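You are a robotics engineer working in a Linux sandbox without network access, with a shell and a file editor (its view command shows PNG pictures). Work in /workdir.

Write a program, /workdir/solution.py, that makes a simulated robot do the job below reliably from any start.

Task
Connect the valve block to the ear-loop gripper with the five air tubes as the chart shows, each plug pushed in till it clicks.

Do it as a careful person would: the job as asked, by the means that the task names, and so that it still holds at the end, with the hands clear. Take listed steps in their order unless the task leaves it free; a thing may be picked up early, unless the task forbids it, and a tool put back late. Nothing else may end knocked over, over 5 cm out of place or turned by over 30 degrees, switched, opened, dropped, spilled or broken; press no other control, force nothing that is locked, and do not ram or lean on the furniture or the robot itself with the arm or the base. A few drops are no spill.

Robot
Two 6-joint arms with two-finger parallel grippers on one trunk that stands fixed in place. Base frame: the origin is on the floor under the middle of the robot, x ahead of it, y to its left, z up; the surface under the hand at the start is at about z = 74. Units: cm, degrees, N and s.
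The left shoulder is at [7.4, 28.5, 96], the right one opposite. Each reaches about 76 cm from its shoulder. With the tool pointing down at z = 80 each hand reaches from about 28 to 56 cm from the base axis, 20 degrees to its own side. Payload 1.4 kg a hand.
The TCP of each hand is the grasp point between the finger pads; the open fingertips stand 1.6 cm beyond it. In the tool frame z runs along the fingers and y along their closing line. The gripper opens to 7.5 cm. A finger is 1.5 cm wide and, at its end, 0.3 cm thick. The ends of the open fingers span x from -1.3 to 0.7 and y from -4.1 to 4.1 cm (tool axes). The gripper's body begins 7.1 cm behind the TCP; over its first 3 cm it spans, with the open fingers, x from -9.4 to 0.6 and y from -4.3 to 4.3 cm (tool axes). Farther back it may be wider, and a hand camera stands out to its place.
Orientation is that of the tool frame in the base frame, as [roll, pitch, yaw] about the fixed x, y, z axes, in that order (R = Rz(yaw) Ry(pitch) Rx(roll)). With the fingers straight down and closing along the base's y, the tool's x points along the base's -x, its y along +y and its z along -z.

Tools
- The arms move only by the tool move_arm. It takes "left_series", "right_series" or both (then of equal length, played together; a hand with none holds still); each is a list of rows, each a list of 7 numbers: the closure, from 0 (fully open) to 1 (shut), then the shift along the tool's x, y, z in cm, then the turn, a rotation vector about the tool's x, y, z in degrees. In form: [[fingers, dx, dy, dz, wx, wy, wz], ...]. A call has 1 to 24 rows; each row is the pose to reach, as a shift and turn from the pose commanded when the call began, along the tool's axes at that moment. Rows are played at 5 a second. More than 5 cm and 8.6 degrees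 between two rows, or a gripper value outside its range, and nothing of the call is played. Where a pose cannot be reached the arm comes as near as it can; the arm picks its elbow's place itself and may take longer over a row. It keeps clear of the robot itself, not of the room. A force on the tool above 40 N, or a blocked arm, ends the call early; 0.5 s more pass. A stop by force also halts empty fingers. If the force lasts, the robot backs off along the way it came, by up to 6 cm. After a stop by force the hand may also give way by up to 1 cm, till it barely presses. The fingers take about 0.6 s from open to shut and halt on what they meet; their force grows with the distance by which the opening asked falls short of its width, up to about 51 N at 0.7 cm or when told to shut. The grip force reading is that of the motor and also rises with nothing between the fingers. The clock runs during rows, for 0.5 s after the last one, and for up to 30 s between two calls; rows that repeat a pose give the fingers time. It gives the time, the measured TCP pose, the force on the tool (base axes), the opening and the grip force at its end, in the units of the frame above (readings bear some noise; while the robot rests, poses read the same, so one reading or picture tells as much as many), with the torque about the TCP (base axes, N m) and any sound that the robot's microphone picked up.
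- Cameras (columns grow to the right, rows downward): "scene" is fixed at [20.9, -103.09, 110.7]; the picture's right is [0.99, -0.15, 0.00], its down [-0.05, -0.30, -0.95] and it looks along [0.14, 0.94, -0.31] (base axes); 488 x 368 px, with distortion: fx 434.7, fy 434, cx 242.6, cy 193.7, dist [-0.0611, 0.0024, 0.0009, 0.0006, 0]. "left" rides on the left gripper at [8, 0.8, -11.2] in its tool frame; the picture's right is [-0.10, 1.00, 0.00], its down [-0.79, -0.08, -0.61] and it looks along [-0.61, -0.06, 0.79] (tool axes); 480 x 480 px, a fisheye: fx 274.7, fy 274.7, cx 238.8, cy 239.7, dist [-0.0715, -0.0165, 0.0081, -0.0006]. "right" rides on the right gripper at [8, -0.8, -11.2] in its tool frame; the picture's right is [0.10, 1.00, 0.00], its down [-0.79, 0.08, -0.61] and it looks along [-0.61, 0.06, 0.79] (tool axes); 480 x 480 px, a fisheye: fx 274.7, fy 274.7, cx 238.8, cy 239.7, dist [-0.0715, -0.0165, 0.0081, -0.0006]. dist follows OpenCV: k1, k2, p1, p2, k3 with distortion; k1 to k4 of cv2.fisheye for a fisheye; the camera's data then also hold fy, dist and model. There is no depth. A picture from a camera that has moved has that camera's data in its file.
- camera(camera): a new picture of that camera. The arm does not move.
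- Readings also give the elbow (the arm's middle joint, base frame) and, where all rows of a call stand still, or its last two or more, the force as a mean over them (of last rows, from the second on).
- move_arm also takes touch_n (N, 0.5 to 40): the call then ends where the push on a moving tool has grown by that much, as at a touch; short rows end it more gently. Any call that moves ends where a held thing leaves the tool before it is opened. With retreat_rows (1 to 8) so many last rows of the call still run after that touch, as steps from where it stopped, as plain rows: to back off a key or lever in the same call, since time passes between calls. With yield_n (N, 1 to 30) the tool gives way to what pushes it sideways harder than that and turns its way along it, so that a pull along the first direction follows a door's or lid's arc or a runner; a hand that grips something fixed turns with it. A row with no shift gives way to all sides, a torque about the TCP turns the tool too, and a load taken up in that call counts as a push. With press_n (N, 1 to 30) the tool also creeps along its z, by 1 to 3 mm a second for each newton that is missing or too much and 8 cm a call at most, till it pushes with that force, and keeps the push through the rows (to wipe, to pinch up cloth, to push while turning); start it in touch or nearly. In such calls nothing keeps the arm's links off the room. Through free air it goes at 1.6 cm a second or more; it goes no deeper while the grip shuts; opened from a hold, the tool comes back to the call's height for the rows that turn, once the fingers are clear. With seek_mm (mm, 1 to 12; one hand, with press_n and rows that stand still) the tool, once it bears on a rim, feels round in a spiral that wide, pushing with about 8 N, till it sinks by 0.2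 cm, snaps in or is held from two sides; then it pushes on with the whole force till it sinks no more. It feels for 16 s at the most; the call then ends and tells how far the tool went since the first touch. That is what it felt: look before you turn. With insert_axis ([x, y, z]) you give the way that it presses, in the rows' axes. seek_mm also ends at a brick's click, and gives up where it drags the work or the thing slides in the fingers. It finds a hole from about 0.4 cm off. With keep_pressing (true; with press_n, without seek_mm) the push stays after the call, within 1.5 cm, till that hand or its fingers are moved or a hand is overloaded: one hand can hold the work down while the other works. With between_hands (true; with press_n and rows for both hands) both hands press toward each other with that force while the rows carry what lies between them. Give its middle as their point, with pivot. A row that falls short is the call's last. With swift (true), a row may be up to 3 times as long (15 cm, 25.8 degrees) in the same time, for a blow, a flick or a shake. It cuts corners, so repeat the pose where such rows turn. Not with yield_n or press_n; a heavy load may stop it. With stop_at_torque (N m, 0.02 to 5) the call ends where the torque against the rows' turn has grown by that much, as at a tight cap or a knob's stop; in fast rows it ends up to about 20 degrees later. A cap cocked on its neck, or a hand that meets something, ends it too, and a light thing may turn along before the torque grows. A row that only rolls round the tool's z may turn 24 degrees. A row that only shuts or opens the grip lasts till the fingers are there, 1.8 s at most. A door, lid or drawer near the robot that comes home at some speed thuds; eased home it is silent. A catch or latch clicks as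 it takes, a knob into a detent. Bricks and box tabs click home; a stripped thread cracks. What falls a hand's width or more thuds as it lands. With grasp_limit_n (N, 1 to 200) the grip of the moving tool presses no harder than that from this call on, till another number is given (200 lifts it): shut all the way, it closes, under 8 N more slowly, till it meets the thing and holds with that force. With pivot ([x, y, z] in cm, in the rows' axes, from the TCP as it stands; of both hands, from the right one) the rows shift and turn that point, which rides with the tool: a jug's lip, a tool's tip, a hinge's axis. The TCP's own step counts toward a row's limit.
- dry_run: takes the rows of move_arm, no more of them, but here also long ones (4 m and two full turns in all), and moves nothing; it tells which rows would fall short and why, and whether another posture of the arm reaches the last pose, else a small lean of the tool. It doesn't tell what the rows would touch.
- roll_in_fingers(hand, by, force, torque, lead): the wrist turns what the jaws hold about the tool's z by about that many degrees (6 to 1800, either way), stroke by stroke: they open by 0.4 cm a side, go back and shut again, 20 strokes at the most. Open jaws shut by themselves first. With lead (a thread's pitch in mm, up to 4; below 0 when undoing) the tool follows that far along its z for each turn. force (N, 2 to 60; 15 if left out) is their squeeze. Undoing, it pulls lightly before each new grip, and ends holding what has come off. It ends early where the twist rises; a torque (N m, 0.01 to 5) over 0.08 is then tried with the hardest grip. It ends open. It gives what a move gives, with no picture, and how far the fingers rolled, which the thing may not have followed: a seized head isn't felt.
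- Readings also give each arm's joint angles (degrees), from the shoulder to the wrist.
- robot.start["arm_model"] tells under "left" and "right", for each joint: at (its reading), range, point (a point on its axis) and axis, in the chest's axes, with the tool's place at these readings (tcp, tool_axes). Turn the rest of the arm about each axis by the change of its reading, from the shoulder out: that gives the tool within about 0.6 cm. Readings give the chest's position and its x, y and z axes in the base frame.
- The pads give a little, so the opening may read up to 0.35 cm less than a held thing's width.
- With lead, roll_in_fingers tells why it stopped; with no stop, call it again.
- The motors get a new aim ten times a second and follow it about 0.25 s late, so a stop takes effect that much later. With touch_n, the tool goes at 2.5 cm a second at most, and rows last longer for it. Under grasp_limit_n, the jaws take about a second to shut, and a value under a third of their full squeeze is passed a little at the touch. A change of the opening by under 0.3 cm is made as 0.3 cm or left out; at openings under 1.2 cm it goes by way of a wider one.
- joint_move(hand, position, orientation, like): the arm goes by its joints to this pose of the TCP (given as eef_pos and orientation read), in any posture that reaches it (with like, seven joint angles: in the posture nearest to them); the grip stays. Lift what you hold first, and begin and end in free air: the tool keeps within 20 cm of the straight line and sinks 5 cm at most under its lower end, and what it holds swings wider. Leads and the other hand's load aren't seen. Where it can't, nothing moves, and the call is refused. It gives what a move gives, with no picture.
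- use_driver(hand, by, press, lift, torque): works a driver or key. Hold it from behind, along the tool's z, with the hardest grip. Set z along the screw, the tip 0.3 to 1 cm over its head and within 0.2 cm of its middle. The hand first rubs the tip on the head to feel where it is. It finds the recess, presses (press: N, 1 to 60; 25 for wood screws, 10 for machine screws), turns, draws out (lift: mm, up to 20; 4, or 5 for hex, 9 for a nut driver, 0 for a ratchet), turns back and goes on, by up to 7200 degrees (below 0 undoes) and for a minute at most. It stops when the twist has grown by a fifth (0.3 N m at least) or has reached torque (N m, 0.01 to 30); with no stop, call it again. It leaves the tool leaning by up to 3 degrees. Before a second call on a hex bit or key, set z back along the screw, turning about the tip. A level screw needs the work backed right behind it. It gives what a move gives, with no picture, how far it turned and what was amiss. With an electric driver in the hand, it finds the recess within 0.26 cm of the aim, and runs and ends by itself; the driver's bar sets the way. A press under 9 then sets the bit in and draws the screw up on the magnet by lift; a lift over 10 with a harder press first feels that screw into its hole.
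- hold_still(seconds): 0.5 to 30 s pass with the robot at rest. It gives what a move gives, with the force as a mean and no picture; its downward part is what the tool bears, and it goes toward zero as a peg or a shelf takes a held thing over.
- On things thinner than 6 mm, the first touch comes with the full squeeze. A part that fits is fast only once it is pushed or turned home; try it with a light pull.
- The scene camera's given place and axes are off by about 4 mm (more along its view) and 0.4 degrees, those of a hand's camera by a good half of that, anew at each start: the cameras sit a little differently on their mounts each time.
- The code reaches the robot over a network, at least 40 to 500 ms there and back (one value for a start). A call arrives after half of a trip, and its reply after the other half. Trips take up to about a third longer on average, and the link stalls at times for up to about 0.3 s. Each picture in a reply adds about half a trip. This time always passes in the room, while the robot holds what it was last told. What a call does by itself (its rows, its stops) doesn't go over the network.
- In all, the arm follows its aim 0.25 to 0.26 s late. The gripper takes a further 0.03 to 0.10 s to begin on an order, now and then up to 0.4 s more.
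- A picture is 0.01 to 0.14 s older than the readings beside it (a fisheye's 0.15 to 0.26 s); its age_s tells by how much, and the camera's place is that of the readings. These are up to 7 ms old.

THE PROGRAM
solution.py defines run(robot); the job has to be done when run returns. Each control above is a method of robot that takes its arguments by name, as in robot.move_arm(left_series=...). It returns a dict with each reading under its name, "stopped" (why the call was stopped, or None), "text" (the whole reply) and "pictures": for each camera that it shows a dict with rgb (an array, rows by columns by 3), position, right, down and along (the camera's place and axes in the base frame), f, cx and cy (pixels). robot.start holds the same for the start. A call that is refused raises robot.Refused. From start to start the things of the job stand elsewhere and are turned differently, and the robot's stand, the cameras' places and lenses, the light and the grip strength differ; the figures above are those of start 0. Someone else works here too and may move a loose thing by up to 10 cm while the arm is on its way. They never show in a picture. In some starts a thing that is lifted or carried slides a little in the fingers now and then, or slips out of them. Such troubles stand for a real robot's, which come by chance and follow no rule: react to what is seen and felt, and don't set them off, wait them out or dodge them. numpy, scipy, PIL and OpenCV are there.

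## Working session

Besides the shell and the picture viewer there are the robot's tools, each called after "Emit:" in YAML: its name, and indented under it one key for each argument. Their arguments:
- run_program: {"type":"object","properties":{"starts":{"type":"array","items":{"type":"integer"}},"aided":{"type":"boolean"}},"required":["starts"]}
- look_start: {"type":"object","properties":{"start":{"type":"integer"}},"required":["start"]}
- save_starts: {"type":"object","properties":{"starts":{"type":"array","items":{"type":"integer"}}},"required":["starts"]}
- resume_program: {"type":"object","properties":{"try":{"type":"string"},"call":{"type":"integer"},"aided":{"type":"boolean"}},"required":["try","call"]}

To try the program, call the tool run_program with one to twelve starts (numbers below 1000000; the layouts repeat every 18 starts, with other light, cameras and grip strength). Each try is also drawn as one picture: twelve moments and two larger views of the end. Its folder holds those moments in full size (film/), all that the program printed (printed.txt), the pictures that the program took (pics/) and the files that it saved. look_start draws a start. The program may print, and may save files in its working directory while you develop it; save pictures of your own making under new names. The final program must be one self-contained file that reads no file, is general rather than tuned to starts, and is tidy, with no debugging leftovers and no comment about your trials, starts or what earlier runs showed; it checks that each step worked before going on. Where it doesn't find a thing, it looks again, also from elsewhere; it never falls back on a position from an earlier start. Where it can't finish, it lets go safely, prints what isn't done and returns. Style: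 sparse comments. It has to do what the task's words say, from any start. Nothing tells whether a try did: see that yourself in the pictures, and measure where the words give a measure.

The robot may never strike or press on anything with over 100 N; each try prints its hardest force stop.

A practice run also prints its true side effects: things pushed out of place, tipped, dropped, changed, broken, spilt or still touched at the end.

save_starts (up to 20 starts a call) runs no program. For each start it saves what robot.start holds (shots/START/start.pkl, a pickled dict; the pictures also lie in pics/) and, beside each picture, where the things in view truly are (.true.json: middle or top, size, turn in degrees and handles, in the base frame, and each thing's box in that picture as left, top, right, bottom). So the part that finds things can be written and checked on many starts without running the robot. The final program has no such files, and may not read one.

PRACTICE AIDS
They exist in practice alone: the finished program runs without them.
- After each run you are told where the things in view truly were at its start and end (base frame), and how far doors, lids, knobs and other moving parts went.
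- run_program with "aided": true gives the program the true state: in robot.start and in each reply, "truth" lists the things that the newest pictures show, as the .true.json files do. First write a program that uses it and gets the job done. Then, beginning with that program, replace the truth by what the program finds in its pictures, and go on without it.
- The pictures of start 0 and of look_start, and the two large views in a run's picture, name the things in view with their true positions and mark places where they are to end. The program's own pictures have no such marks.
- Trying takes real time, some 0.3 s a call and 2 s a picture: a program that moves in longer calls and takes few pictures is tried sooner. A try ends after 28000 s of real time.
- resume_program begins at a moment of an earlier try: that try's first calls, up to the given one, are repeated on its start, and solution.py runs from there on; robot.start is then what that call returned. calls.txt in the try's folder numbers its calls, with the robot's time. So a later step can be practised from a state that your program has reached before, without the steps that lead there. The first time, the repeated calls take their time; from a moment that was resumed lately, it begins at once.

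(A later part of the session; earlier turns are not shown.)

```bash
cd /workdir; cat src/c_block.py src/d_arm.py
```

```text
class Block:
    """A row of five ports, found by its brass rings and its lettering.

    Its frame: origin in the middle port, x away from the robot, y to the left.
    """

    STEP = 0.08
    ACROSS = np.array([0., -1., 0.])
    ROWS = {"ring": np.array([-1., 0., 0.]), "top": np.array([-1., 0., 0.]), "front": -UP}

    def __init__(self, kind):
        self.kind, self.pose = kind, None
        sheet = cv2.imdecode(np.frombuffer(base64.b64decode(LETTERING[kind]), np.uint8), 0).astype(np.float32)
        x, y = np.abs(plane(np.zeros(3), self.ROWS["ring"], self.ACROSS, 1.12, 1.12, self.STEP)[..., :2]).T
        ring = np.float32(np.exp(-((np.maximum(y, 0.5 * y + 0.866 * x) - 0.69) / 0.17) ** 2)).T
        width = sheet.shape[1] // 5 if kind == "gripper" else 27
        self.marks = []
        for k, name in enumerate(PORTS[kind]):
            port, columns = self.port(name), slice(k * width, (k + 1) * width)
            self.marks += [("ring", port, ring), ("top", port + [-1.95, 0, 0], sheet[:23, columns]),
                           ("front", port + [-FRONT, 0, -1.1], sheet[23:46, columns])]
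        for k in range(3):
            self.marks.append(("front", np.array([-FRONT, PITCH * (1 - k), -2.85]), sheet[46:, 51 * k:51 * k + 51]))

    def port(self, name):
        return np.array([0, PITCH * (2 - PORTS[self.kind].index(name)), 0])

    def port_of(self, colour):
        return self.port(CHART[colour][self.kind == "gripper"])

    def order(self):
        """From the inner port outwards, so that no tube comes to lie across a port that is still empty."""
        return sorted(COLOURS, key=lambda colour: self.port_of(colour)[1], reverse=self.kind == "gripper")

    def boxes(self, margin=0.0):
        """The body, the plugs on it, what is mounted behind it and the chart."""
        spans = [([-FRONT, -10.7, -4], [1.8, 10.7, 0]), ([-0.9, -9.3, 0], [0.9, 9.3, 3.5]),
                 ([-0.5, -13.2, -4], [8, 13.2, -3]), ([1.8, -10.7, -4], [8, 10.7, 4]), ([10.5, -14, -4], [36, 14, 22])]
        return [(self.pose, np.array(low) - margin, np.array(high) + margin) for low, high in spans]

    def search(self, view):
        """Look for the lettering of the top face all over the back of the table."""
        best, step = (3.5, None), 2 * self.STEP
        for yaw in range(-24, 25, 3):
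            R = turn(UP * yaw)
            grid = plane(np.array([50, view.camera.p[1], BLOCK_TOP]), R @ self.ROWS["top"], R @ self.ACROSS, 16, 30, step)
            images = {"ring": view.sample(view.brass, grid), "top": view.sample(view.grey, grid)}
            votes = 0
            for face, centre, pattern in self.marks:
                if face in images:
                    small = cv2.GaussianBlur(pattern, (0, 0), 1.0)[::2, ::2]
                    match = cv2.dilate(cv2.matchTemplate(images[face], small, cv2.TM_CCOEFF_NORMED), np.ones((3, 5)))
                    shift = (np.array(small.shape[::-1]) - 1) / 2 + centre[1::-1] / step
                    votes += cv2.warpAffine(np.maximum(match, 0) ** 2, np.c_[np.eye(2), shift], grid.shape[1::-1])
            if votes.max() > best[0]:
                best = votes.max(), Pose(grid[np.unravel_index(votes.argmax(), votes.shape)], R)
        return best[1] and self.locate(view, best[1], 8)

    def locate(self, view, guess, needed=5):
        """The block's pose in this picture, refined from a guess; None where too little of it shows."""
        x = np.zeros(6)

        def pose(x):
            return Pose(guess.p + x[:3], turn(x[3:]) @ guess.R)

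        def errors(x):
            return np.r_[(view.project(pose(x).at(points)) - pixels).ravel(), x[:3] / 6, x[3:] / 12]

        for reach, tolerance in ((1.2, 3), (0.64, 1), (0.32, 0.5), (0.24, 0.4)):
            points, pixels = self._match(view, pose(x), reach)
            if len(points) < needed:
                return None
            x = least_squares(errors, x, loss="cauchy", f_scale=tolerance).x
        good = np.hypot(*errors(x)[:-6].reshape(-1, 2).T) < 0.8
        self.quality = (good.sum(), len(good))  #D
        return pose(x) if good.sum() >= needed and np.ptp(points[good, 1]) > 8 else None

    def _match(self, view, pose, reach):
        points, pixels = [], []
        for face, centre, pattern in self.marks:
            pixel = view.project(pose.at(centre))
            if np.hypot(*(pixel - view.c)) > 255 or pixel.min() < 8 or pixel.max() > 2 * view.c.min() - 8:
                continue
            halves = (np.array(pattern.shape) - 1) / 2 * self.STEP + reach
            grid = pose.at(plane(centre, self.ROWS[face], self.ACROSS, *halves, self.STEP))
            match = cv2.matchTemplate(view.sample(view.brass if face == "ring" else view.grey, grid), pattern,
                                      cv2.TM_CCOEFF_NORMED)
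            j, i = np.unravel_index(match.argmax(), match.shape)
            if match[j, i] > (0.4 if face == "ring" else 0.55) and 0 < min(i, j) and max(i, j) < len(match) - 1:
                row, column = (k + (a - c) / (2 * (a - 2 * b + c) - 1e-9) - (len(match) - 1) / 2
                               for k, (a, b, c) in ((j, match[j - 1:j + 2, i]), (i, match[j, i - 1:i + 2])))
                points.append(centre)
                pixels.append(view.project(pose.at(centre + self.STEP * (row * self.ROWS[face] + column * self.ACROSS))))
        return np.array(points), np.array(pixels)
class Arm:
    """Kinematics, calibration and the commanded pose of one arm.

    Joint vectors are as the motors read them; poses are true ones, that is with the calibrated joint offsets.
    """

    JOINTS = [0, 1, 3, 4, 5, 6]
    STIFFNESS = np.array([67, 67, 67, 8.3, 8.3, 8.3])
    FRICTION = np.array([0.17, 0.72, 0.55, 0.27, 0.35, 0.25])
    FINGERTIPS = np.array([[0.69, -3.96, 1.6], [0.69, 3.96, 1.6]])
    FINGERS = [[(242, 199), (233, 201), (219, 232), (146, 316), (140, 345), (242, 345)],
               [(235, 199), (244, 201), (258, 228), (316, 276), (342, 330), (235, 345)]]

    def __init__(self, robot, side, block):
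        self.robot, self.side, self.block = robot, side, block
        self.sign = 1 if side == "left" else -1
        start, model = robot.start, robot.start["arm_model"][side]
        chest = Pose(np.array(start["chest position"]), np.array(start["chest axes"]).T)
        self.zero, self.limits = (np.array(model[key])[self.JOINTS] for key in ("at", "range"))
        self.points = chest.at(np.array(model["point"])[self.JOINTS])
        self.axes = np.array([unit(chest.R @ model["axis"][j]) for j in self.JOINTS])
        self.home = Pose(chest.at(model["tcp"]), Rotation.from_matrix(chest.R @ np.array(model["tool_axes"]).T).as_matrix())
        self.offset = np.zeros(6)
        self.sag = np.zeros(6)
        self.closure = 0.0
        self.note(start)
        self.aim = self.q
        picture, tool = start["pictures"][side], self.tool()
        axes = Rotation.from_matrix(np.c_[picture["right"], picture["down"], picture["along"]]).as_matrix()
        self.mount = Pose(tool.local(picture["position"]), tool.R.T @ axes)
        self.finger_shift = np.zeros(2)
        self.sightings = []
        self.fits = [0.15]

    def chain(self, q):
        """The tool's pose at these angles, and a point and the axis of each joint."""
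        link, points, axes = Pose(np.zeros(3), np.eye(3)), [], []
        for point, R, axis in zip(self.points, turn(self.axes * (q - self.zero)[:, None]), self.axes):
            points.append(link.at(point))
            axes.append(link.R @ axis)
            link = Pose(link.at(point - R @ point), link.R @ R)
        return Pose(link.at(self.home.p), link.R @ self.home.R), np.array(points), np.array(axes)

    def angles(self, pose, q):
        for _ in range(40):
            tool, points, axes = self.chain(q)
            error = np.r_[pose.p - tool.p, np.radians(turn_of(pose.R @ tool.R.T)) * 15]
            if np.linalg.norm(error) < 0.002:
                return q
            J = np.r_[np.cross(axes, tool.p - points).T, 15 * axes.T]
            step = np.degrees(np.linalg.solve(J.T @ J + 0.3 * np.eye(6), J.T @ error))
            q = q + step * min(1, 25 / np.abs(step).max())
        return None

    def tool(self, q=None):
        return self.chain((self.q if q is None else q) + self.offset)[0]

    def reach(self, pose, margin=1.0):
        """Joint angles for this pose, or None where they come closer than the margin to a limit."""
        bearing = np.degrees(np.arctan2(*(pose.p - self.points[0])[1::-1]))
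        q = self.angles(pose, np.array([-bearing, 25, 85, 50, 90, 0]))
        if q is not None:
            q = q - self.offset
            if np.minimum(q - self.limits[:, 0], self.limits[:, 1] - q).min() >= margin:
                return q
        return None

    def need(self, pose):
        q = self.reach(pose)
        if q is None:
            raise Trouble(f"the {self.side} arm does not reach {pose.p.round(1)}")
        return q

    def note(self, reply):
        read = np.array(reply[f"{self.side}_joint angles"])[self.JOINTS]
        pose = Pose(np.array(reply[f"{self.side}_eef_pos"]),
                    Rotation.from_euler("xyz", reply[f"{self.side}_orientation"], degrees=True).as_matrix())
        q = self.angles(pose, read)
        self.q = read if q is None else q
        self.width = reply[f"{self.side}_grip_width"]

    def open_to(self, width):
        self.closure = float(np.clip(1 - width / 7.5, 0, 1))

    def trail(self, way):
        """How far the joints stay behind their aims when they move this way."""
        return self.sag + self.FRICTION * np.sign(way) * (np.abs(way) > 0.05)

    def lead(self, path):
        return [q + self.trail(q - last) for last, q in zip([self.q] + path, path)]

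    def learn_sag(self, way):
        """After a move through free air; a wide gap means that the command is not where it was thought to be."""
        gap = self.aim - self.q - self.trail(way)
        self.aim = self.aim - (gap - np.clip(gap, -0.9, 0.9))
        self.sag = np.clip(self.sag + 0.2 * np.clip(gap, -0.6, 0.6) * (np.abs(way) > 2), -1, 1)

    def run_up(self, pose, back):
        """A last stretch of the way to this pose along which no joint stands still, as a change of angles."""
        q = self.need(pose)
        tool, points, axes = self.chain(q + self.offset)
        J = np.r_[np.cross(axes, tool.at(HELD) - points).T * np.pi / 180, axes.T]
        ways = [np.linalg.solve(J, np.r_[-back, spin]) for spin in itertools.product((0, -2, 2, -4, 4), repeat=3)]
        ways = [way for way in ways if np.all((q - way > self.limits[:, 0]) & (q - way < self.limits[:, 1]))] or ways[:1]
        return max(ways, key=lambda way: np.minimum(np.abs(way) / [1, 1.6, 2, 2.5, 2.5, 1.5], 1).sum() - 0.02 * np.abs(way).sum())

    def glide(self, pose, way, trail):
        """Aims for a steady approach. Short steps stick and slip; this ends the same way each time."""
        q = self.need(pose)
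        return [q - way] * 2 + [q - way * left + trail for left in np.linspace(5 / 6, 0, 6)]

    def pressing(self, force):
        """What to add to the aims so that the soft joints press a held plug straight down with this force."""
        tool, points, axes = self.chain(self.q + self.offset)
        torques = np.cross(axes, tool.at(HELD) - points) @ (-UP * force) / 100
        return np.degrees(torques / self.STIFFNESS)

    def strongest_push(self):
        """Beyond this force the aim would lie in the robot's stand, or so far off that the arm counts as blocked."""
        here = self.chain(self.q)[0]
        for force in range(12, 30):
            aim = self.chain(self.q + self.pressing(force + 1))[0]
            if aim.at(self.mount.p)[0] < STAND + 2.1 or np.linalg.norm(turn_of(aim.R @ here.R.T)) > 39.5:
                return force
        return 30

    def steps(self, aims, pace):
        """The aims, with as many between them as the row limits ask for."""
        out, last = [], self.aim
        for aim in aims:
            for count in itertools.count(1):
                between = [last + (aim - last) * k / count for k in range(count + 1)]
                poses = [self.chain(q)[0] for q in between]
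                if all(np.linalg.norm(b.p - a.p) < 4.5 * pace and np.linalg.norm(turn_of(a.R.T @ b.R)) < 8.2 * pace
                       for a, b in zip(poses, poses[1:])):
                    break
            out += between[1:]
            last = aim
        return out

    def rows(self, aims):
        start = self.chain(self.aim)[0]
        poses = [self.chain(aim)[0] for aim in aims]
        return [[self.closure, *map(float, start.local(pose.p)), *map(float, turn_of(start.R.T @ pose.R))] for pose in poses]

    def view(self, picture, q=None):
        tool = self.tool(q)
        spread = self.width * np.array([9.5, -0.8])
        hand = [np.array(finger) + way * spread for finger, way in zip(self.FINGERS, (-1, 1))]
        hand.append(np.array([(85., 316.), (400, 316), (400, 480), (85, 480)]))
        hand = [(outline - [239.5, 0]) * [self.sign, 1] + [239.5, 0] + self.finger_shift for outline in hand]
        return View(picture, Pose(tool.at(self.mount.p), tool.R @ self.mount.R), tool, hand)

    def look(self):
        reply = self.robot.camera(camera=self.side)
        DBG.picture(self, reply)  #D
        return self.view(reply["pictures"][self.side])

    def calibrate_mount(self, views):
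        """Place the camera by where the open fingertips show; the brightest of several pictures sets them off."""
        light = np.max([view.rgb.max(2) for view in views], 0)
        light = cv2.resize(light, None, fx=4, fy=4, interpolation=cv2.INTER_CUBIC)
        view = views[-1]
        expected = view.project(view.tool.at(self.FINGERTIPS))
        tips = []
        for x, y in np.int32(4 * expected):
            window = light[y - 44:y + 56, x - 40:x + 40]
            _, labels = cv2.connectedComponents(np.uint8(window < np.percentile(window, [8, 80]).mean()))
            finger = labels == np.bincount(labels[-1], labels[-1] > 0).argmax()
            top = finger.any(1).argmax()
            tips.append([(x - 39.5 + np.nonzero(finger[top:top + 14])[1].mean()) / 4 - 0.5, (y - 44 + top) / 4 - 0.5])
        across = [np.eye(3) - np.outer(ray, ray) for ray in view.rays(tips) @ view.tool.R]
        place = np.linalg.solve(sum(across), sum(A @ tip for A, tip in zip(across, self.FINGERTIPS)))
        print(self.side, "mount", place - self.mount.p)  #D
        if np.linalg.norm(place - self.mount.p) < 1.0:
            self.mount.p = place
            self.finger_shift = np.mean(tips - expected, 0)

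    def sight(self, view, block_pose):
        """Remember where the camera stood as seen from the block."""
        self.sightings.append((self.q, Pose(block_pose.local(view.camera.p), block_pose.R.T @ view.camera.R)))

    def calibrate_joints(self):
        """Fit the joint offsets and the level block's place to all sightings."""
        def block_pose(x):
            return Pose(np.array([x[6], x[7], BLOCK_TOP]), turn(UP * x[8]))

        def errors(x):
            out, block = [x[:6] / [0.5, 0.6, 0.6, 3, 3, 3]], block_pose(x)
            for q, camera in self.sightings:
                tool = self.chain(q + x[:6])[0]
                out += [(tool.at(self.mount.p) - block.at(camera.p)) / 0.2,
                        turn_of(tool.R @ self.mount.R @ (block.R @ camera.R).T) / 0.6]
            return np.concatenate(out)

        fit = least_squares(errors, np.r_[self.offset, self.block.pose.p[:2], self.block.pose.yaw], loss="soft_l1")
        self.offset, self.block.pose = fit.x[:6], block_pose(fit.x)
        print(self.side, "offsets", self.offset, "block", fit.x[6:], "res", np.abs(fit.fun[6:]).reshape(-1, 6).max(0))  #D


class Port:
    """A port as the arm's camera sees it. Offsets count from its mouth, in the block's axes."""

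    def __init__(self, arm, colour):
        self.arm, self.place, self.frame = arm, arm.block.port_of(colour), arm.block.pose
        self.colour = colour  #D

    def measure(self, point):
        """The offset of this point of the tool."""
        view, block = self.arm.look(), self.arm.block
        self.frame = block.locate(view, self.frame) or block.locate(view, block.pose) or self.frame
        DBG.port(self, view, point)  #D
        return self.frame.local(view.tool.at(point)) - self.place

    def pose(self, point, offset, tilt=TILT):
        """The tool's pose, in front of the block, that brings this point of it to this offset."""
        R = self.frame.R @ tool_turn(180, tilt - 90)
        return Pose(self.frame.at(self.place + offset) - R @ point, R)


def hand_points(width):
    """Points on the outside of the hand and its camera, in the tool frame."""
    z = np.arange(1.6, -20, -1.0)
    knots = [-20, -11, -10, -7.1, -5.5, -2.5, 1.6]
    back = np.interp(z, knots, [-8.5, -8.5, -9.4, -9.4, -7, -4.4, -1.0])
    half = np.interp(z, knots, [4, 4, 4.6, 4.4, width / 2 + 2.4, width / 2 + 1.7, width / 2 + 0.3])
    points = [(b + (0.7 - b) * u, h * v, depth) for depth, b, h in zip(z, back, half)
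              for u in np.linspace(0, 1, 6) for v in (-1, -0.5, 0, 0.5, 1) if u in (0, 1) or abs(v) == 1]
    return np.array(points + list(itertools.product(np.arange(1.5, 11, 1.5), (-2.6, 0, 2.6), (-14.5, -12, -9.8))))
```

```bash
cd /workdir; cat src/e_job.py | head -420
```

```text
class Job:
    SLAB = (Pose(np.zeros(3), np.eye(3)), np.array([-20, -43, 79.5]), np.array([STAND, 43, 86]))
    OPENING = 2.7

    def __init__(self, robot):
        self.robot = robot
        self.arms = [Arm(robot, "left", Block("valve")), Arm(robot, "right", Block("gripper"))]
        self.reset()  #D

    def reset(self):  #D
        self.hand = hand_points(self.OPENING)
        self.seated, self.failures = set(), Counter()
        self.views, self.loose = [], []
        self.holding = None
        self.heard = ""

    # ---- moving

    def play(self, plans, pace=1.0, hold=0):
        """Run the arms' aims together."""
        series = {arm: arm.steps(aims, pace) for arm, aims in plans.items()}
        count = max(map(len, series.values())) + hold
        for first in range(0, count, 24):
            part = {arm: (aims + aims[-1:] * count)[first:min(first + 24, count)] for arm, aims in series.items()}
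            try:
                reply = self.robot.move_arm(**{f"{arm.side}_series": arm.rows(aims) for arm, aims in part.items()})
            except self.robot.Refused as refusal:
                raise Trouble(f"a move was refused: {refusal}")
            DBG.move(reply)  #D
            self.heard += "".join(line for line in reply["text"].splitlines() if line.startswith("heard"))
            for arm, aims in part.items():
                arm.note(reply)
                arm.aim = arm.q if reply["stopped"] else aims[-1]
            if reply["stopped"]:
                raise Trouble(f"a move was stopped: {reply['stopped']}")

    def boxes(self, margin=0.0):
        return [box for arm in self.arms if arm.block.pose for box in arm.block.boxes(margin)]

    def clearance(self, tool):
        """The hand's distance from the blocks, the chart and the robot's stand, and its body's from the table."""
        points = tool.at(self.hand)
        gaps = [np.maximum(low - pose.local(points), pose.local(points) - high).max(1).min()
                for pose, low, high in self.boxes() + [self.SLAB]]
        return min(*gaps, points[self.hand[:, 2] < -5, 2].min() - TABLE)

    def follow(self, paths, pace=1.0):
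        ways = {arm: path[-1] - ([arm.q] + path)[-2] for arm, path in paths.items()}
        self.play({arm: arm.lead(path) for arm, path in paths.items()}, pace)
        for arm, path in paths.items():
            miss = np.linalg.norm(arm.tool().p - arm.tool(path[-1]).p)
            DBG.lag(arm, path[-1])  #D
            arm.learn_sag(ways[arm])
            if miss > 3:
                raise Trouble(f"the {arm.side} hand fell short by {miss:.1f} cm")

    def go(self, arm, *poses):
        self.follow({arm: [arm.need(pose) for pose in poses]}, 0.7)

    def route(self, arm, pose):
        """A joint path to this pose, over as much extra height as keeps the hand clear, or else by the perch."""
        goal, here = arm.need(pose), arm.tool()
        room = min(2.5, self.clearance(here), self.clearance(pose)) - 0.3
        floor = min(here.p[2], pose.p[2], TABLE + 8) - 0.5
        rises = ((0, 0), (4, 0), (0, 4), (4, 4), (9, 4), (4, 9), (9, 9), (14, 14))
        for via, (first, last) in itertools.product(([], [self.perch(arm)]), rises):
            stops = [here.moved(UP * first)] * (first > 0) + via + [pose.moved(UP * last)] * (last > 0)
            path = [arm.reach(stop) for stop in stops] + [goal]
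            if all(q is not None for q in path):
                tools = (arm.tool(q) for a, b in zip([arm.q] + path, path) for q in np.linspace(a, b, 10))
                if all(self.clearance(tool) > room and tool.p[2] > floor for tool in tools):
                    return path
        raise Trouble(f"no clear way for the {arm.side} hand")

    def travel(self, goals):
        self.follow({arm: self.route(arm, pose) for arm, pose in goals.items()})

    def grip(self, arm, width):
        arm.open_to(width)
        self.play({arm: [arm.aim]}, hold=3)

    @staticmethod
    def perch(arm, shift=(0, 0, 0)):
        return Pose(np.array([34, -6 + 28 * arm.sign, 99.]) + shift, tool_turn(180))

    # ---- finding the blocks

    def prepare(self):
        """Find each block, and calibrate each arm and its camera on it."""
        views = {arm: [arm.view(self.robot.start["pictures"][arm.side])] for arm in self.arms}
        for shift in ([0, 0, 0], [-5, 5, 2], [3, -5, 0], [-4, 11, 4], [-4, -11, 4]):
            self.travel({arm: Pose(np.array([41, -9.5 + 14 * arm.sign, 94]) + shift, tool_turn(180, -25))
                         for arm in self.arms})
            for arm in self.arms:
                views[arm].append(arm.look())
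                pose = None if arm.block.pose else arm.block.search(views[arm][-1])
                if pose:
                    arm.sight(views[arm][-1], pose)
                    arm.block.pose = pose
                    arm.calibrate_joints()
            if all(arm.block.pose for arm in self.arms):
                break
        else:
            raise Trouble("a block was not found")
        for place, swing, tilt in (([-5, 0, 10], 0, -55), ([-6, 4, 11], -25, -35)):
            self.travel({arm: Pose(arm.block.pose.at(np.multiply(place, [1, arm.sign, 1])),
                                   tool_turn(arm.block.pose.yaw + 180 + swing * arm.sign, tilt)) for arm in self.arms})
            for arm in self.arms:
                view = arm.look()
                views[arm].append(view)
                pose = arm.block.locate(view, arm.block.pose, 8) or arm.block.search(view)
                if pose:
                    arm.sight(view, pose)
                    arm.calibrate_joints()
        for arm in self.arms:
            arm.calibrate_mount(views[arm])
            arm.calibrate_joints()

    # ---- finding the plugs

    def missing(self):
        return [(colour, arm) for arm in self.arms for colour in arm.block.order() if (colour, arm.side) not in self.seated]

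    def find(self, colour, arm):
        """Survey the table for the end of this tube that goes to this arm's block, from several places if need be."""
        self.views, self.loose = [], []
        ends = sum(c == colour for c, _ in self.missing())
        for shift in ([0, 0, 0], [9, -9, -2], [-4, 9, -2], [13, 8, 0]):
            goals = {a: self.perch(a, np.multiply(shift, [1, a.sign, 1])) for a in self.arms}
            goals = {a: pose for a, pose in goals.items() if np.linalg.norm(a.tool().p - pose.p) > 2}
            for a in goals:
                a.open_to(self.OPENING)
            if goals:
                self.travel(goals)
            self.views += [a.look() for a in self.arms]
            seen = [plug for view in self.views[-2:] for plug in view.plugs([36, view.tool.p[1]], (24, 34), self.boxes(0.5))]
            for plug in sorted(seen, key=lambda plug: np.linalg.norm(plug.p - plug.view.camera.p) / 100 - plug.score):
                if plug.score > 0.62 and all(p.colour != plug.colour or np.linalg.norm(plug.p - p.p) > 4 for p in self.loose):
                    self.loose.append(plug)
            DBG.survey(self.loose)  #D
            same = [plug for plug in self.loose if plug.colour == colour][:ends]
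            outer = max(same, key=lambda plug: plug.p[1] * arm.sign, default=None)
            if len(same) == ends or outer and level(outer.heading)[1] * arm.sign > 0.7:
                return outer
        raise Trouble(f"the {colour} plug for the {arm.block.kind} block is not to be seen")

    def refind(self, arm, plug):
        view = arm.look()
        near = view.plugs(plug.p, (13, 13), self.boxes(0.2), [plug.colour])
        for other in near:
            if np.linalg.norm(other.p - plug.p) < 2 and abs((other.heading - plug.heading) % 360 - 180) < 30 \
                    and other.score < 0.62:
                other.heading += 180
        DBG.plug(arm, plug, near)  #D
        return min(near, key=lambda other: np.linalg.norm(other.p - plug.p), default=None)

    # ---- picking

    @staticmethod
    def grasp_pose(plug, grasp):
        """The tool's pose with the fingertips down on the table beside the plug."""
        swing, tilt, lean = grasp
        R = tool_turn(plug.heading + swing, tilt, lean)
        tips = box_points([-1.0, -Job.OPENING / 2 - 0.2, 1.6], [0.7, Job.OPENING / 2 + 0.2, 1.6]) @ R.T
        p = plug.p - R @ HELD
        if tilt != TILT or lean:
            p = p + R[:, 2] * (TABLE - p[2] - tips[:, 2].min()) / R[2, 2]
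        return Pose(p, R)

    @staticmethod
    def hover(pose):
        return pose.moved(1.5 * UP - 5 * pose.R[:, 2])

    def feasible(self, arm, plug, grasp, margin=1.0):
        pose = self.grasp_pose(plug, grasp)
        poses = (pose, self.hover(pose))
        return all(self.clearance(p) > 0.6 * margin for p in poses) and \
            all(arm.reach(p, 4 * margin) is not None for p in poses)

    def port_grasp(self, arm, plug, margin=1.0):
        return next((g for g in ((swing, TILT, 0) for swing in (0, 10, -10, 18, -18))
                     if self.feasible(arm, plug, g, margin)), None)

    def any_grasp(self, arm, plug):
        options = itertools.product((0, 15, -15, 30, -30, 45, -45), (0, 180), (0, 18, -18, TILT), (0, 12, -12, 24, -24))
        options = sorted(options, key=lambda o: abs(o[0]) + o[1] / 9 + abs(o[2] - 10) / 3 + 1.5 * abs(o[3]))
        return next((g for g in ((swing + flip, tilt, lean) for swing, flip, tilt, lean in options)
                     if self.feasible(arm, plug, g)), None)

    def crowded(self, plug):
        """Whether another tube or plug lies under this one or where the tilted fingers go."""
        view, frame = plug.view, Pose(plug.p, turn(UP * plug.heading))
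        others = np.max([t for c, t in zip(COLOURS, view.tints()) if c != plug.colour], 0) * view.open_part(self.boxes(0.2))
        grid = plane(np.array([-0.3, 0, -0.45]), [1, 0, 0], [0, 1, 0], 2.2, 1.5, 0.1)
        s, t = np.abs(grid[..., 0]), np.abs(grid[..., 1])
        foreign = (view.sample(others, frame.at(grid)) > 0.6) & ((t > 1.0) | ((s > 1.2) & (t > 0.7)))
        neighbours = [frame.local(other.p) for other in self.loose if other.colour != plug.colour]
        print("   foreign", foreign.sum(), [n[:2] for n in neighbours if np.linalg.norm(n) < 8])  #D
        return foreign.sum() > 25 or any(-7.5 < s < 1.5 and abs(t) < 2.6 for s, t, _ in neighbours)

    def approach(self, arm, plug, plan):
        """Hover over the plug, following it where it was moved. Returns the grasp, or None where there is none."""
        arm.open_to(self.OPENING)
        for _ in range(4):
            grasp = plan(arm, plug)
            if grasp is None:
                return None
            self.travel({arm: self.hover(self.grasp_pose(plug, grasp))})
            seen = self.refind(arm, plug)
            if seen is None:
                raise Trouble(f"the {plug.colour} plug is not where it was")
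            settled = np.linalg.norm(seen.p - plug.p) < 2.5 and level(seen.heading) @ level(plug.heading) > 0.97
            plug.p, plug.heading, plug.view = seen.p, seen.heading, seen.view
            if settled:
                return plan(arm, plug)
        raise Trouble(f"the {plug.colour} plug does not stay put")

    def straddle(self, arm, plug, grasp, exact):
        """Lower the open fingers round the plug; returns whether they came to rest in the right place."""
        back = UP if exact else -self.grasp_pose(plug, grasp).R[:, 2]
        way = arm.run_up(self.grasp_pose(plug, grasp), 2.4 * back)
        trail, height = arm.trail(way), 1.5
        axes = turn(UP * (plug.heading + 180 * round(grasp[0] / 180))).T[:2]
        for _ in range(6):
            self.play({arm: arm.glide(self.grasp_pose(plug, grasp).moved(height * back), way, trail)}, 0.7)
            shift = arm.look().front_shift(plug.colour, plug.p, *axes)
            if shift is None:
                raise Trouble(f"the {plug.colour} plug is lost from sight")
            plug.p = plug.p + shift @ axes
            error = self.grasp_pose(plug, grasp).p - arm.tool().p
            print("   glide", height, shift, round(float(DBG.front), 2), "err", axes @ error, error[2].round(2), DBG.truth(plug.colour, plug.p))  #D
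            if height > 0:
                trail = arm.aim - arm.q
                height = -0.5 if np.linalg.norm(error + height * back) < 1.2 else height
            elif np.all(np.abs(axes @ error) < [0.25 if exact else 0.6, 0.5]):
                return True
        return False

    def pick(self, arm, plug, for_port):
        """Take the plug and lift it; returns False where this hand cannot take it so."""
        grasp = self.approach(arm, plug, self.port_grasp if for_port else self.any_grasp)
        if grasp is None or (for_port and self.crowded(plug)):
            return False
        ready = self.straddle(arm, plug, grasp, for_port)
        pose = self.grasp_pose(plug, grasp)
        if ready:
            self.holding = arm, plug, grasp
            self.grip(arm, 0)
            print("   width", arm.width, arm.tool().p - pose.p, grasp)  #D
        self.go(arm, pose.moved(1.5 * UP), self.hover(pose))
        if ready:
            self.check_grip()
        return ready

    def check_grip(self):
        arm, plug, _ = self.holding
        if not 1.05 < arm.width < 1.8:
            raise Trouble(f"the grip on the {plug.colour} plug reads {arm.width} cm")

    # ---- laying down

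    def free_spot(self, arm, plug, carrier, grasp):
        """A bare place nearby from which this arm can take the plug to its port."""
        step = 0.25
        grid = plane(np.array([34., -10., TABLE + 0.3]), [1, 0, 0], [0, 1, 0], 22, 52, step)
        bare, nearest = np.zeros(grid.shape[:2], np.uint8), np.full(grid.shape[:2], np.inf)
        for view in self.views:
            distance = np.linalg.norm(grid - view.camera.p, axis=2)
            use = (view.sample(view.open_part(self.boxes()), grid) > 0.9) & (distance < nearest)
            bare[use], nearest[use] = view.sample(view.tints()[-1], grid)[use] < 0.8, distance[use]
        room = cv2.distanceTransform(bare, cv2.DIST_L2, 5) * step
        room = cv2.erode(room, np.ones((1, 17), np.uint8))
        inwards = np.maximum(0, (plug.p[1] - grid[..., 1]) * arm.sign)
        cost = np.linalg.norm(grid - plug.p, axis=2) + inwards + 12 * np.maximum(0, 3.5 - room) + 100 * (room < 2)
        for other in self.arms:
            if (plug.colour, other.side) in self.seated:
                port = other.block.pose.at(other.block.port_of(plug.colour))
                cost += 10 * np.maximum(0, np.linalg.norm(grid - port, axis=2) - 44)
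        places, cost = grid[::6, ::6].reshape(-1, 3), cost[::6, ::6].ravel()
        # A bent tube turns its plug back to where it pointed, so that heading should be in reach there too.
        for headings, count in (([plug.heading], 60), ([], 300)):
            for k in np.argsort(cost)[:count]:
                spot, *sprung = (Plug(plug.colour, np.r_[places[k, :2], LYING], heading, 1, None)
                                 for heading in [90 * arm.sign] + headings)
                if self.feasible(arm, spot, (0, TILT, 0), 2.5) and self.feasible(carrier, spot, grasp) \
                        and all(self.port_grasp(arm, other, 1.5) for other in sprung):
                    return spot
        return None

    def lay_down(self, arm, anywhere=True):
        """Lay the held plug on a free spot, for this arm to take, or else back where it was."""
        carrier, plug, grasp = self.holding
        grasp = (180 * round(grasp[0] / 180), *grasp[1:])
        spot = anywhere and self.free_spot(arm, plug, carrier, grasp)
        pose = self.grasp_pose(spot, grasp) if spot else self.grasp_pose(plug, self.holding[2])
        print("   lay", pose.p, bool(spot))  #D
        self.travel({carrier: self.hover(pose)})
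        self.play({carrier: carrier.lead([carrier.need(pose.moved(UP * h)) for h in (1.3, 0)])}, 0.5)
        self.grip(carrier, self.OPENING)
        self.holding = None
        self.go(carrier, pose.moved(1.5 * UP), self.hover(pose))

    # ---- plugging in

    def push(self, arm, pose):
        """Press the plug home, harder and harder; returns whether it clicked."""
        home, limit, clicks = arm.need(pose) + arm.sag, arm.strongest_push(), self.heard.count("snap")
        with suppress(Trouble):
            for force in [*range(15, limit, 5), limit]:
                self.play({arm: [home + arm.pressing(force)]}, 0.5, 2)
                print("   push", force, "of", limit, arm.tool().p - arm.tool(home).p)  #D
                if self.heard.count("snap") > clicks:
                    break
        self.play({arm: [home]}, 0.8, 1)
        return self.heard.count("snap") > clicks

    def push_from_above(self, arm, port, gap):
        """Take the standing plug higher up and more steeply: that clears tubes on the block and gives more force."""
        edge = np.array([0.1, 0, 1.6])
        for tilt in (60, 52, 44, TILT):
            height = 0.85 + 0.6 * np.cos(np.radians(tilt))
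            if all(arm.reach(port.pose(edge, [0, 0, z], tilt), 3) is not None for z in (0, 6)):
                break
        print("   regrip", tilt, gap)  #D
        self.grip(arm, self.OPENING)
        self.go(arm, port.pose(edge, [0, 0, gap + height + 1], tilt))
        way = arm.run_up(port.pose(edge, [0, 0, height], tilt), 2.0 * UP)
        trail = arm.trail(way)
        port.measure(edge)
        for _ in range(3):
            self.play({arm: arm.glide(port.pose(edge, [0, 0, gap + height], tilt), way, trail)}, 0.7)
            trail = arm.aim - arm.q
            if np.abs(port.measure(edge) - [0, 0, gap + height]).max() < 0.3:
                break
        self.grip(arm, 0)
        self.check_grip()
        return self.push(arm, port.pose(edge, [0, 0, height], tilt))

    def insert(self, arm, colour):
        view, port = arm.look(), Port(arm, colour)
        shift = view.front_shift(colour, view.tool.at(HELD), view.tool.R @ AXIS, view.tool.R[:, 1])
        print("   held", shift)  #D
        if shift is None or not -0.35 < shift[0] < 0.45:
            raise Trouble(f"the {colour} plug sits badly in the fingers")
        stem = HELD + AXIS * (shift[0] + STEM_TIP)
        self.travel({arm: port.pose(stem, [-1, 0, 5])})
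        port.measure(stem)
        way = arm.run_up(port.pose(stem, [0, 0, 0]), 2.4 * UP)
        trail = arm.trail(way)
        # How deep the plug sits in the fingers does not show; each miss makes the depths near it less likely.
        depths = np.arange(-1, 1.05, 0.05)
        odds = np.exp(-((depths - np.median(arm.fits)) / 0.5) ** 2)
        for _ in range(9):
            depth = depths[odds.argmax()]
            self.play({arm: arm.glide(port.pose(stem, [depth, 0, 0.8]), way, trail)}, 0.7)
            self.check_grip()
            port.measure(stem)
            trail = arm.aim - arm.q
            aims = arm.glide(port.pose(stem, [depth, 0, -0.45]), way, trail)
            self.play({arm: aims + [aims[-1] + arm.pressing(force) for force in (0, 1.5, 3, 4)]}, 0.7)
            tip = port.measure(stem)
            odds *= 1 - 0.9 * np.exp(-((depths - tip[0]) / 0.22) ** 2 - (tip[1] / 0.22) ** 2)
            if tip[2] < -0.28:
                clicked = self.push(arm, port.pose(stem, [*tip[:2], -STEM]))
                tip = port.measure(stem)
                if clicked or tip[2] < -0.75:
                    break
            self.play({arm: [aims[-1]]}, 0.7)
        else:
            raise Trouble(f"the {colour} plug does not find its port")
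        arm.fits.append(tip[0])
        clicked = clicked and not DBG.force_regrip  #D
        if not (clicked or self.push_from_above(arm, port, max(0.2, tip[2] + STEM))):
            raise Trouble(f"the {colour} plug does not click")
        self.seated.add((colour, arm.side))
        self.holding = None
        self.grip(arm, self.OPENING)
        self.go(arm, *(arm.tool().moved(port.frame.R @ way) for way in ([-2.5, 0, 1], [-6, 0, 8])))

    # ---- the whole job

    def connect(self, arm, plug):
        if self.pick(arm, plug, True):
            self.insert(arm, plug.colour)
            return
        for carrier in sorted(self.arms, key=lambda a: a is not arm):
            if self.pick(carrier, plug, False):
                self.lay_down(arm)
                return
        raise Trouble(f"no hand reaches the {plug.colour} plug")

    def recover(self, arm):
        """Back off from where a step failed, and put down what is still held."""
        for a in self.arms:
            low = a.tool()
            if low.p[2] < BLOCK_TOP + 6:
                raised = next((q for q in (a.reach(low.moved(UP * h)) for h in (4, 3, 2)) if q is not None), a.q)
                with suppress(Trouble):
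                    for force in (0, 4, 8, 12, 16):
                        self.play({a: [raised + a.sag - a.pressing(force)]}, 0.5, 1)
                        if a.tool().p[2] > low.p[2] + 1.6:
                            break
                    self.play({a: [raised + a.sag]}, 0.5, 1)
        for anywhere in (True, False):
            if self.holding and self.holding[0].width > 0.15:
                with suppress(Trouble):
                    self.lay_down(arm, anywhere)
        if self.holding:
            with suppress(Trouble):
                self.grip(self.holding[0], self.OPENING)
            self.holding = None

    def next_plug(self):
        """The valve block first, each block in its order; a plug that keeps failing gives way to the others."""
        queues = [[pair for pair in self.missing() if pair[1] is arm] for arm in self.arms]
        ranked = [(self.failures[pair] // 3 + 2 * (k > 0), pair) for queue in queues for k, pair in enumerate(queue)
                  if self.failures[pair] < 9]
        return min(ranked, key=lambda entry: entry[0])[1] if ranked else None

    def work(self):
```

```bash
cd /workdir; cat src/e_job.py | tail -n +421; cat src/dbg.py; cat build.py ed.py lg.py mv.py pv.py off.py res.py
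```

```text
        self.prepare()
        while pair := self.next_plug():
            colour, arm = pair
            self.failures[pair] += 1
            if sum(self.failures.values()) > DBG.rounds: break  #D
            try:
                plug = self.find(colour, arm)
                DBG.task(self, arm, plug)  #D
                self.connect(arm, plug)
            except Trouble as trouble:
                print("Trying again:", trouble)
                self.recover(arm)
        self.travel({arm: self.perch(arm) for arm in self.arms})
        [arm.look() for arm in self.arms]  #D


def run(robot):
    job = Job(robot)
    DBG.begin(job)  #D
    try:
        job.work()
    except Trouble as trouble:
        print("Stopped:", trouble)
    finally:  #D
        DBG.end(job)  #D
    for colour, arm in job.missing():
        print(f"Not done: the {colour} tube at the {arm.block.kind} block")
import pickle, time, builtins
np.set_printoptions(precision=2, suppress=True, linewidth=200)
class Debug:
    rounds=22; force_regrip=False; front=0
    def __init__(s): s.calls=0; s.things=[]; s.t=0; s.log=[]; s.lines=[]; s.job=None; s.t0=time.time(); s.pic=None
    def begin(s,job): s.job=job
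    def say(s,*a):
        s.lines.append(f"[{s.calls}] "+" ".join(str(x) for x in a))
        if str(a[0]).startswith(("Trying","Stopped","SUM")): builtins.print(f"[{s.calls}]",*a)
    def picture(s,arm,reply):
        s.calls+=1; s.things=reply.get('truth') or s.things
        s.log.append(('pic',s.calls,arm.side,arm.q.copy(),arm.offset.copy(),arm.width,(arm.mount.p.copy(),arm.mount.R),arm.finger_shift,reply.get('truth')))
    def move(s,reply):
        s.calls+=1; s.t=reply['t']; s.last=reply
        extra=[l for l in reply['text'].splitlines() if not l.startswith(('left','right','chest','t:','stops so far'))]
        if extra or reply['stopped']: s.say('   !!',reply['stopped'],extra)
        s.log.append(('move',s.calls,reply['text']))
    def lag(s,arm,q):
        s.log.append(('lag',s.calls,arm.side,q,arm.q.copy(),arm.aim.copy()))
        e=arm.tool().p-arm.tool(q).p
        if np.linalg.norm(e)>0.8: s.say('   miss',arm.side,e,arm.aim-arm.q)
    def truth(s,colour,p):
        T=[t for t in s.things if t['name']==colour+' plug']
        if not T: return ''
        t=min(T,key=lambda t:np.linalg.norm(np.array(t['centre'])-p)); return f"true {t['centre']} {t['yaw']} {t['tilt']}"
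    def survey(s,loose): s.say('survey',' '.join(f"{p.colour[:3]}({p.p[0]:.0f} {p.p[1]:.0f} {p.heading:.0f})" for p in sorted(loose,key=lambda p:(p.colour,-p.p[1]))))
    def plug(s,arm,plug,near):
        s.say('   see',[(p.p[:2].round(2).tolist(),int(p.heading),round(float(p.score),2),(np.array([AXIS,[0,1,0]])@(p.view.tool.local(p.p)-HELD)).round(2).tolist()) for p in near],s.truth(plug.colour,plug.p))
    def port(s,port,view,point):
        tip=port.frame.local(view.tool.at(point))-port.place
        sh=view.front_shift(port.colour,view.tool.at(HELD),view.tool.R@AXIS,view.tool.R[:,1])
        s.say('   tip',tip,'held',sh,round(float(s.front),2),'w',port.arm.width,'m',int(port.arm.block.quality[0]),s.truth(port.colour,view.tool.p))
    def task(s,job,arm,plug):
        s.say(f'== {plug.colour} {arm.side} at',plug.p[:2],plug.heading,f't={s.t} real={time.time()-s.t0:.0f}'); s.state(job); s.flush()
    def state(s,job):
        d={'seated':set(job.seated),'arms':[{k:v for k,v in a.__dict__.items() if k in('offset','sag','closure','aim','finger_shift','fits','zero','limits','points','axes')}|{'home':(a.home.p,a.home.R),'mount':(a.mount.p,a.mount.R),'block':a.block.pose and (a.block.pose.p,a.block.pose.R)} for a in job.arms]}
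        s.log.append(('state',s.calls,pickle.dumps(d)))
    def flush(s):
        open('log.txt','w').write('\n'.join(s.lines)+'\n'); pickle.dump(s.log,open('log.pkl','wb'))
    def end(s,job):
        s.say(f'SUM seated {len(job.seated)} t={s.t} real={time.time()-s.t0:.0f}'); s.flush()
DBG=Debug(); print=DBG.say
import sys,pickle,base64,textwrap,numpy as np,cv2
M=pickle.load(open('/workdir/blk2.pkl','rb')); L='# The blocks\' lettering (top labels, front labels, title) as small grey PNG pictures.\nLETTERING = {\n'
for k in ('valve','gripper'):
    P,T=M[k][:2]
    def norm(t): lo,hi=np.percentile(t,[1,99]); return np.round(np.clip((t-lo)/(hi-lo),0,1)*7).astype(np.uint8)*36
    rows=[np.hstack([norm(t) for t in ts]) for ts in (T[1:15:3],T[2:15:3],T[15:])]
    w=max(r.shape[1] for r in rows); S=np.vstack([np.pad(r,((0,0),(0,w-r.shape[1])),mode='edge') for r in rows])
    import io; from PIL import Image
    im=Image.fromarray(S//36,'P'); im.putpalette([v*36 for v in range(8) for _ in range(3)]); f=io.BytesIO(); im.save(f,'PNG',optimize=True,bits=4)
    b=base64.b64encode(f.getvalue()).decode()
    L+=f'    "{k}":\n'+'\n'.join(f'        "{l}"' for l in textwrap.wrap(b,108))+',\n'
L+='}\n'
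parts=[open(f'/workdir/src/{n}.py').read() for n in ('a_base','b_view','c_block','d_arm','e_job')]
final='final' in sys.argv
src='\n\n'.join(parts[:1]+([] if final else [open('/workdir/src/dbg.py').read()])+parts[1:]+[L])
if final: src=''.join(l for l in src.splitlines(True) if not l.rstrip().endswith('#D'))
for a in sys.argv[1:]:
    if a.endswith('.py'): src+='\n\n'+open(a).read()
open('/workdir/solution.py','w').write(src); print(len(src),len(L))
def sub(path,old,new,count=1):
    s=open(path).read(); assert s.count(old)>=1,(path,old[:60]); assert count!=1 or s.count(old)==1,('multi',old[:60]); open(path,'w').write(s.replace(old,new))
def between(path,a,b,new):
    s=open(path).read(); i=s.index(a); j=s.index(b,i+len(a)) if b else len(s); open(path,'w').write(s[:i]+new+s[j:])
A,B,C,D,E_=[f'/workdir/src/{n}.py' for n in ('a_base','b_view','c_block','d_arm','e_job')]
import sys,re
run=sys.argv[1]; a=int(sys.argv[2]) if len(sys.argv)>2 else 0; b=int(sys.argv[3]) if len(sys.argv)>3 else 9999; pat=sys.argv[4] if len(sys.argv)>4 else '.'
for l in open(f'/workdir/runs/{run}/log.txt'):
    m=re.match(r'\[(\d+)\]',l)
    if m and a<=int(m[1])<=b and re.search(pat,l) and "None ['stops so far" not in l: print(re.sub(r' +',' ',l.rstrip()).replace('[ ','[').replace(' ]',']')[:170])
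import sys,pickle,re
run=sys.argv[1]; calls=[int(c) for c in sys.argv[2].split(',')]; side=sys.argv[3]
for e in pickle.load(open(f'/workdir/runs/{run}/log.pkl','rb')):
    if e[0]=='move' and e[1] in calls:
        print(e[1],' | '.join(l.replace(side+'_','') for l in e[2].splitlines() if (l.startswith(side) and 'elbow' not in l) or not l.startswith(('left','right','chest'))))
# usage: pv.py cols scale [crop=x0,y0,x1,y1] run:call,call ...
import sys,pickle,glob,cv2,numpy as np,os
from mont import mont
def files(run):
    L=[e for e in pickle.load(open(f'/workdir/runs/{run}/log.pkl','rb')) if e[0]=='pic']
    F=[f for f in sorted(glob.glob(f'/workdir/runs/{run}/pics/*.png'),key=lambda f:int(os.path.basename(f).split('_')[0])) if not os.path.basename(f).startswith('000')]
    return list(zip(L,F[-len(L):] if len(F)>len(L) and 'res' in sys.argv else F))
if __name__=='__main__':
    cols,scale=int(sys.argv[1]),float(sys.argv[2]); crop=None; ims=[]
    for a in sys.argv[3:]:
        if a.startswith('crop='): crop=[int(v) for v in a[5:].split(',')]; continue
        if a=='res': continue
        run,calls=a.split(':'); P=files(run)
        for c in calls.split(','):
            e,f=min(P,key=lambda p:abs(p[0][1]-int(c))); im=cv2.imread(f)
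            if crop: im=im[crop[1]:crop[3],crop[0]:crop[2]]
            im=cv2.resize(im,None,fx=scale,fy=scale,interpolation=cv2.INTER_CUBIC); cv2.putText(im,f'{run[4:]}:{e[1]}',(3,12),0,0.45,(0,255,255),1); ims.append(im)
    mont(ims,'/workdir/v/a.png',cols)
import pickle,json,glob,os,cv2,numpy as np
from solution import *
from builtins import print
from pv import files
def job_of(run,call=9999):
    s=int(run.split('start')[1])
    class R: start=pickle.load(open(f'/workdir/shots/{s%18}/start.pkl','rb'))
    J=Job(R); L=pickle.load(open(f'/workdir/runs/{run}/log.pkl','rb'))
    S=[e for e in L if e[0]=='state']; S=([e for e in S if e[1]<=call] or S[:1])[-1]; d=pickle.loads(S[2]); J.seated=d['seated']
    for a,s in zip(J.arms,d['arms']):
        for k,v in s.items():
            if k not in ('home','mount','block'): setattr(a,k,v)
        a.home,a.mount,a.block.pose=Pose(*s['home']),Pose(*s['mount']),Pose(*s['block'])
    return J
def view_of(J,e,f):
    arm=J.arms[e[2]=='right']; arm.q,arm.offset,arm.width=e[3],e[4],e[5]; arm.mount=Pose(*e[6]); arm.finger_shift=e[7]
    d=json.load(open(f[:-3]+'json')); d['rgb']=cv2.imread(f)[...,::-1]
    return arm,arm.view(d)
def get(run,call):
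    J=job_of(run,call); e,f=min(files(run),key=lambda p:abs(p[0][1]-call)); return (J,)+view_of(J,e,f)+(e[8],)
# usage: res.py RUN CALL [extra.py]  -> solution.py that restores the job's state of that call
import sys,pickle,base64,subprocess
run,call=sys.argv[1],int(sys.argv[2])
L=pickle.load(open(f'/workdir/runs/{run}/log.pkl','rb'))
S=[e for e in L if e[0]=='state' and e[1]<=call][-1]; print('state of call',S[1])
qs={}
for e in L:
    if e[0]=='move' and e[1]<=call: txt=e[2]
code=f'''
def restore(robot):
    d=pickle.loads(base64.b64decode({base64.b64encode(S[2])!r}))
    job=Job.__new__(Job); job.robot=robot; job.arms=[]
    for side,kind,s in zip(("left","right"),("valve","gripper"),d["arms"]):
        a=Arm.__new__(Arm); a.robot,a.side,a.block,a.sign=robot,side,Block(kind),1 if side=="left" else -1
        for k,v in s.items():
            if k not in ("home","mount","block"): setattr(a,k,v)
        a.home,a.mount,a.block.pose=Pose(*s["home"]),Pose(*s["mount"]),Pose(*s["block"]); a.sightings=[]
        r={{}}
        for l in {txt!r}.splitlines():
            if l.startswith(side+"_") and ": " in l:
                k,v=l.split(": ",1)
                try: r[k]=eval(v)
                except Exception: pass
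        a.note(r); job.arms.append(a)
    arms=job.arms
    job.reset(); job.arms=arms; job.seated=d["seated"]; DBG.calls={call}
    job.prepare=lambda:None
    return job
def run(robot):
    job=restore(robot); DBG.begin(job)
    try: body(job)
    except Trouble as t: print("Stopped:",t)
    finally: DBG.end(job)
def body(job): job.work()
'''
open('/workdir/_res.py','w').write(code)
subprocess.run(['python3','/workdir/build.py','_res.py']+sys.argv[3:],cwd='/workdir')
```

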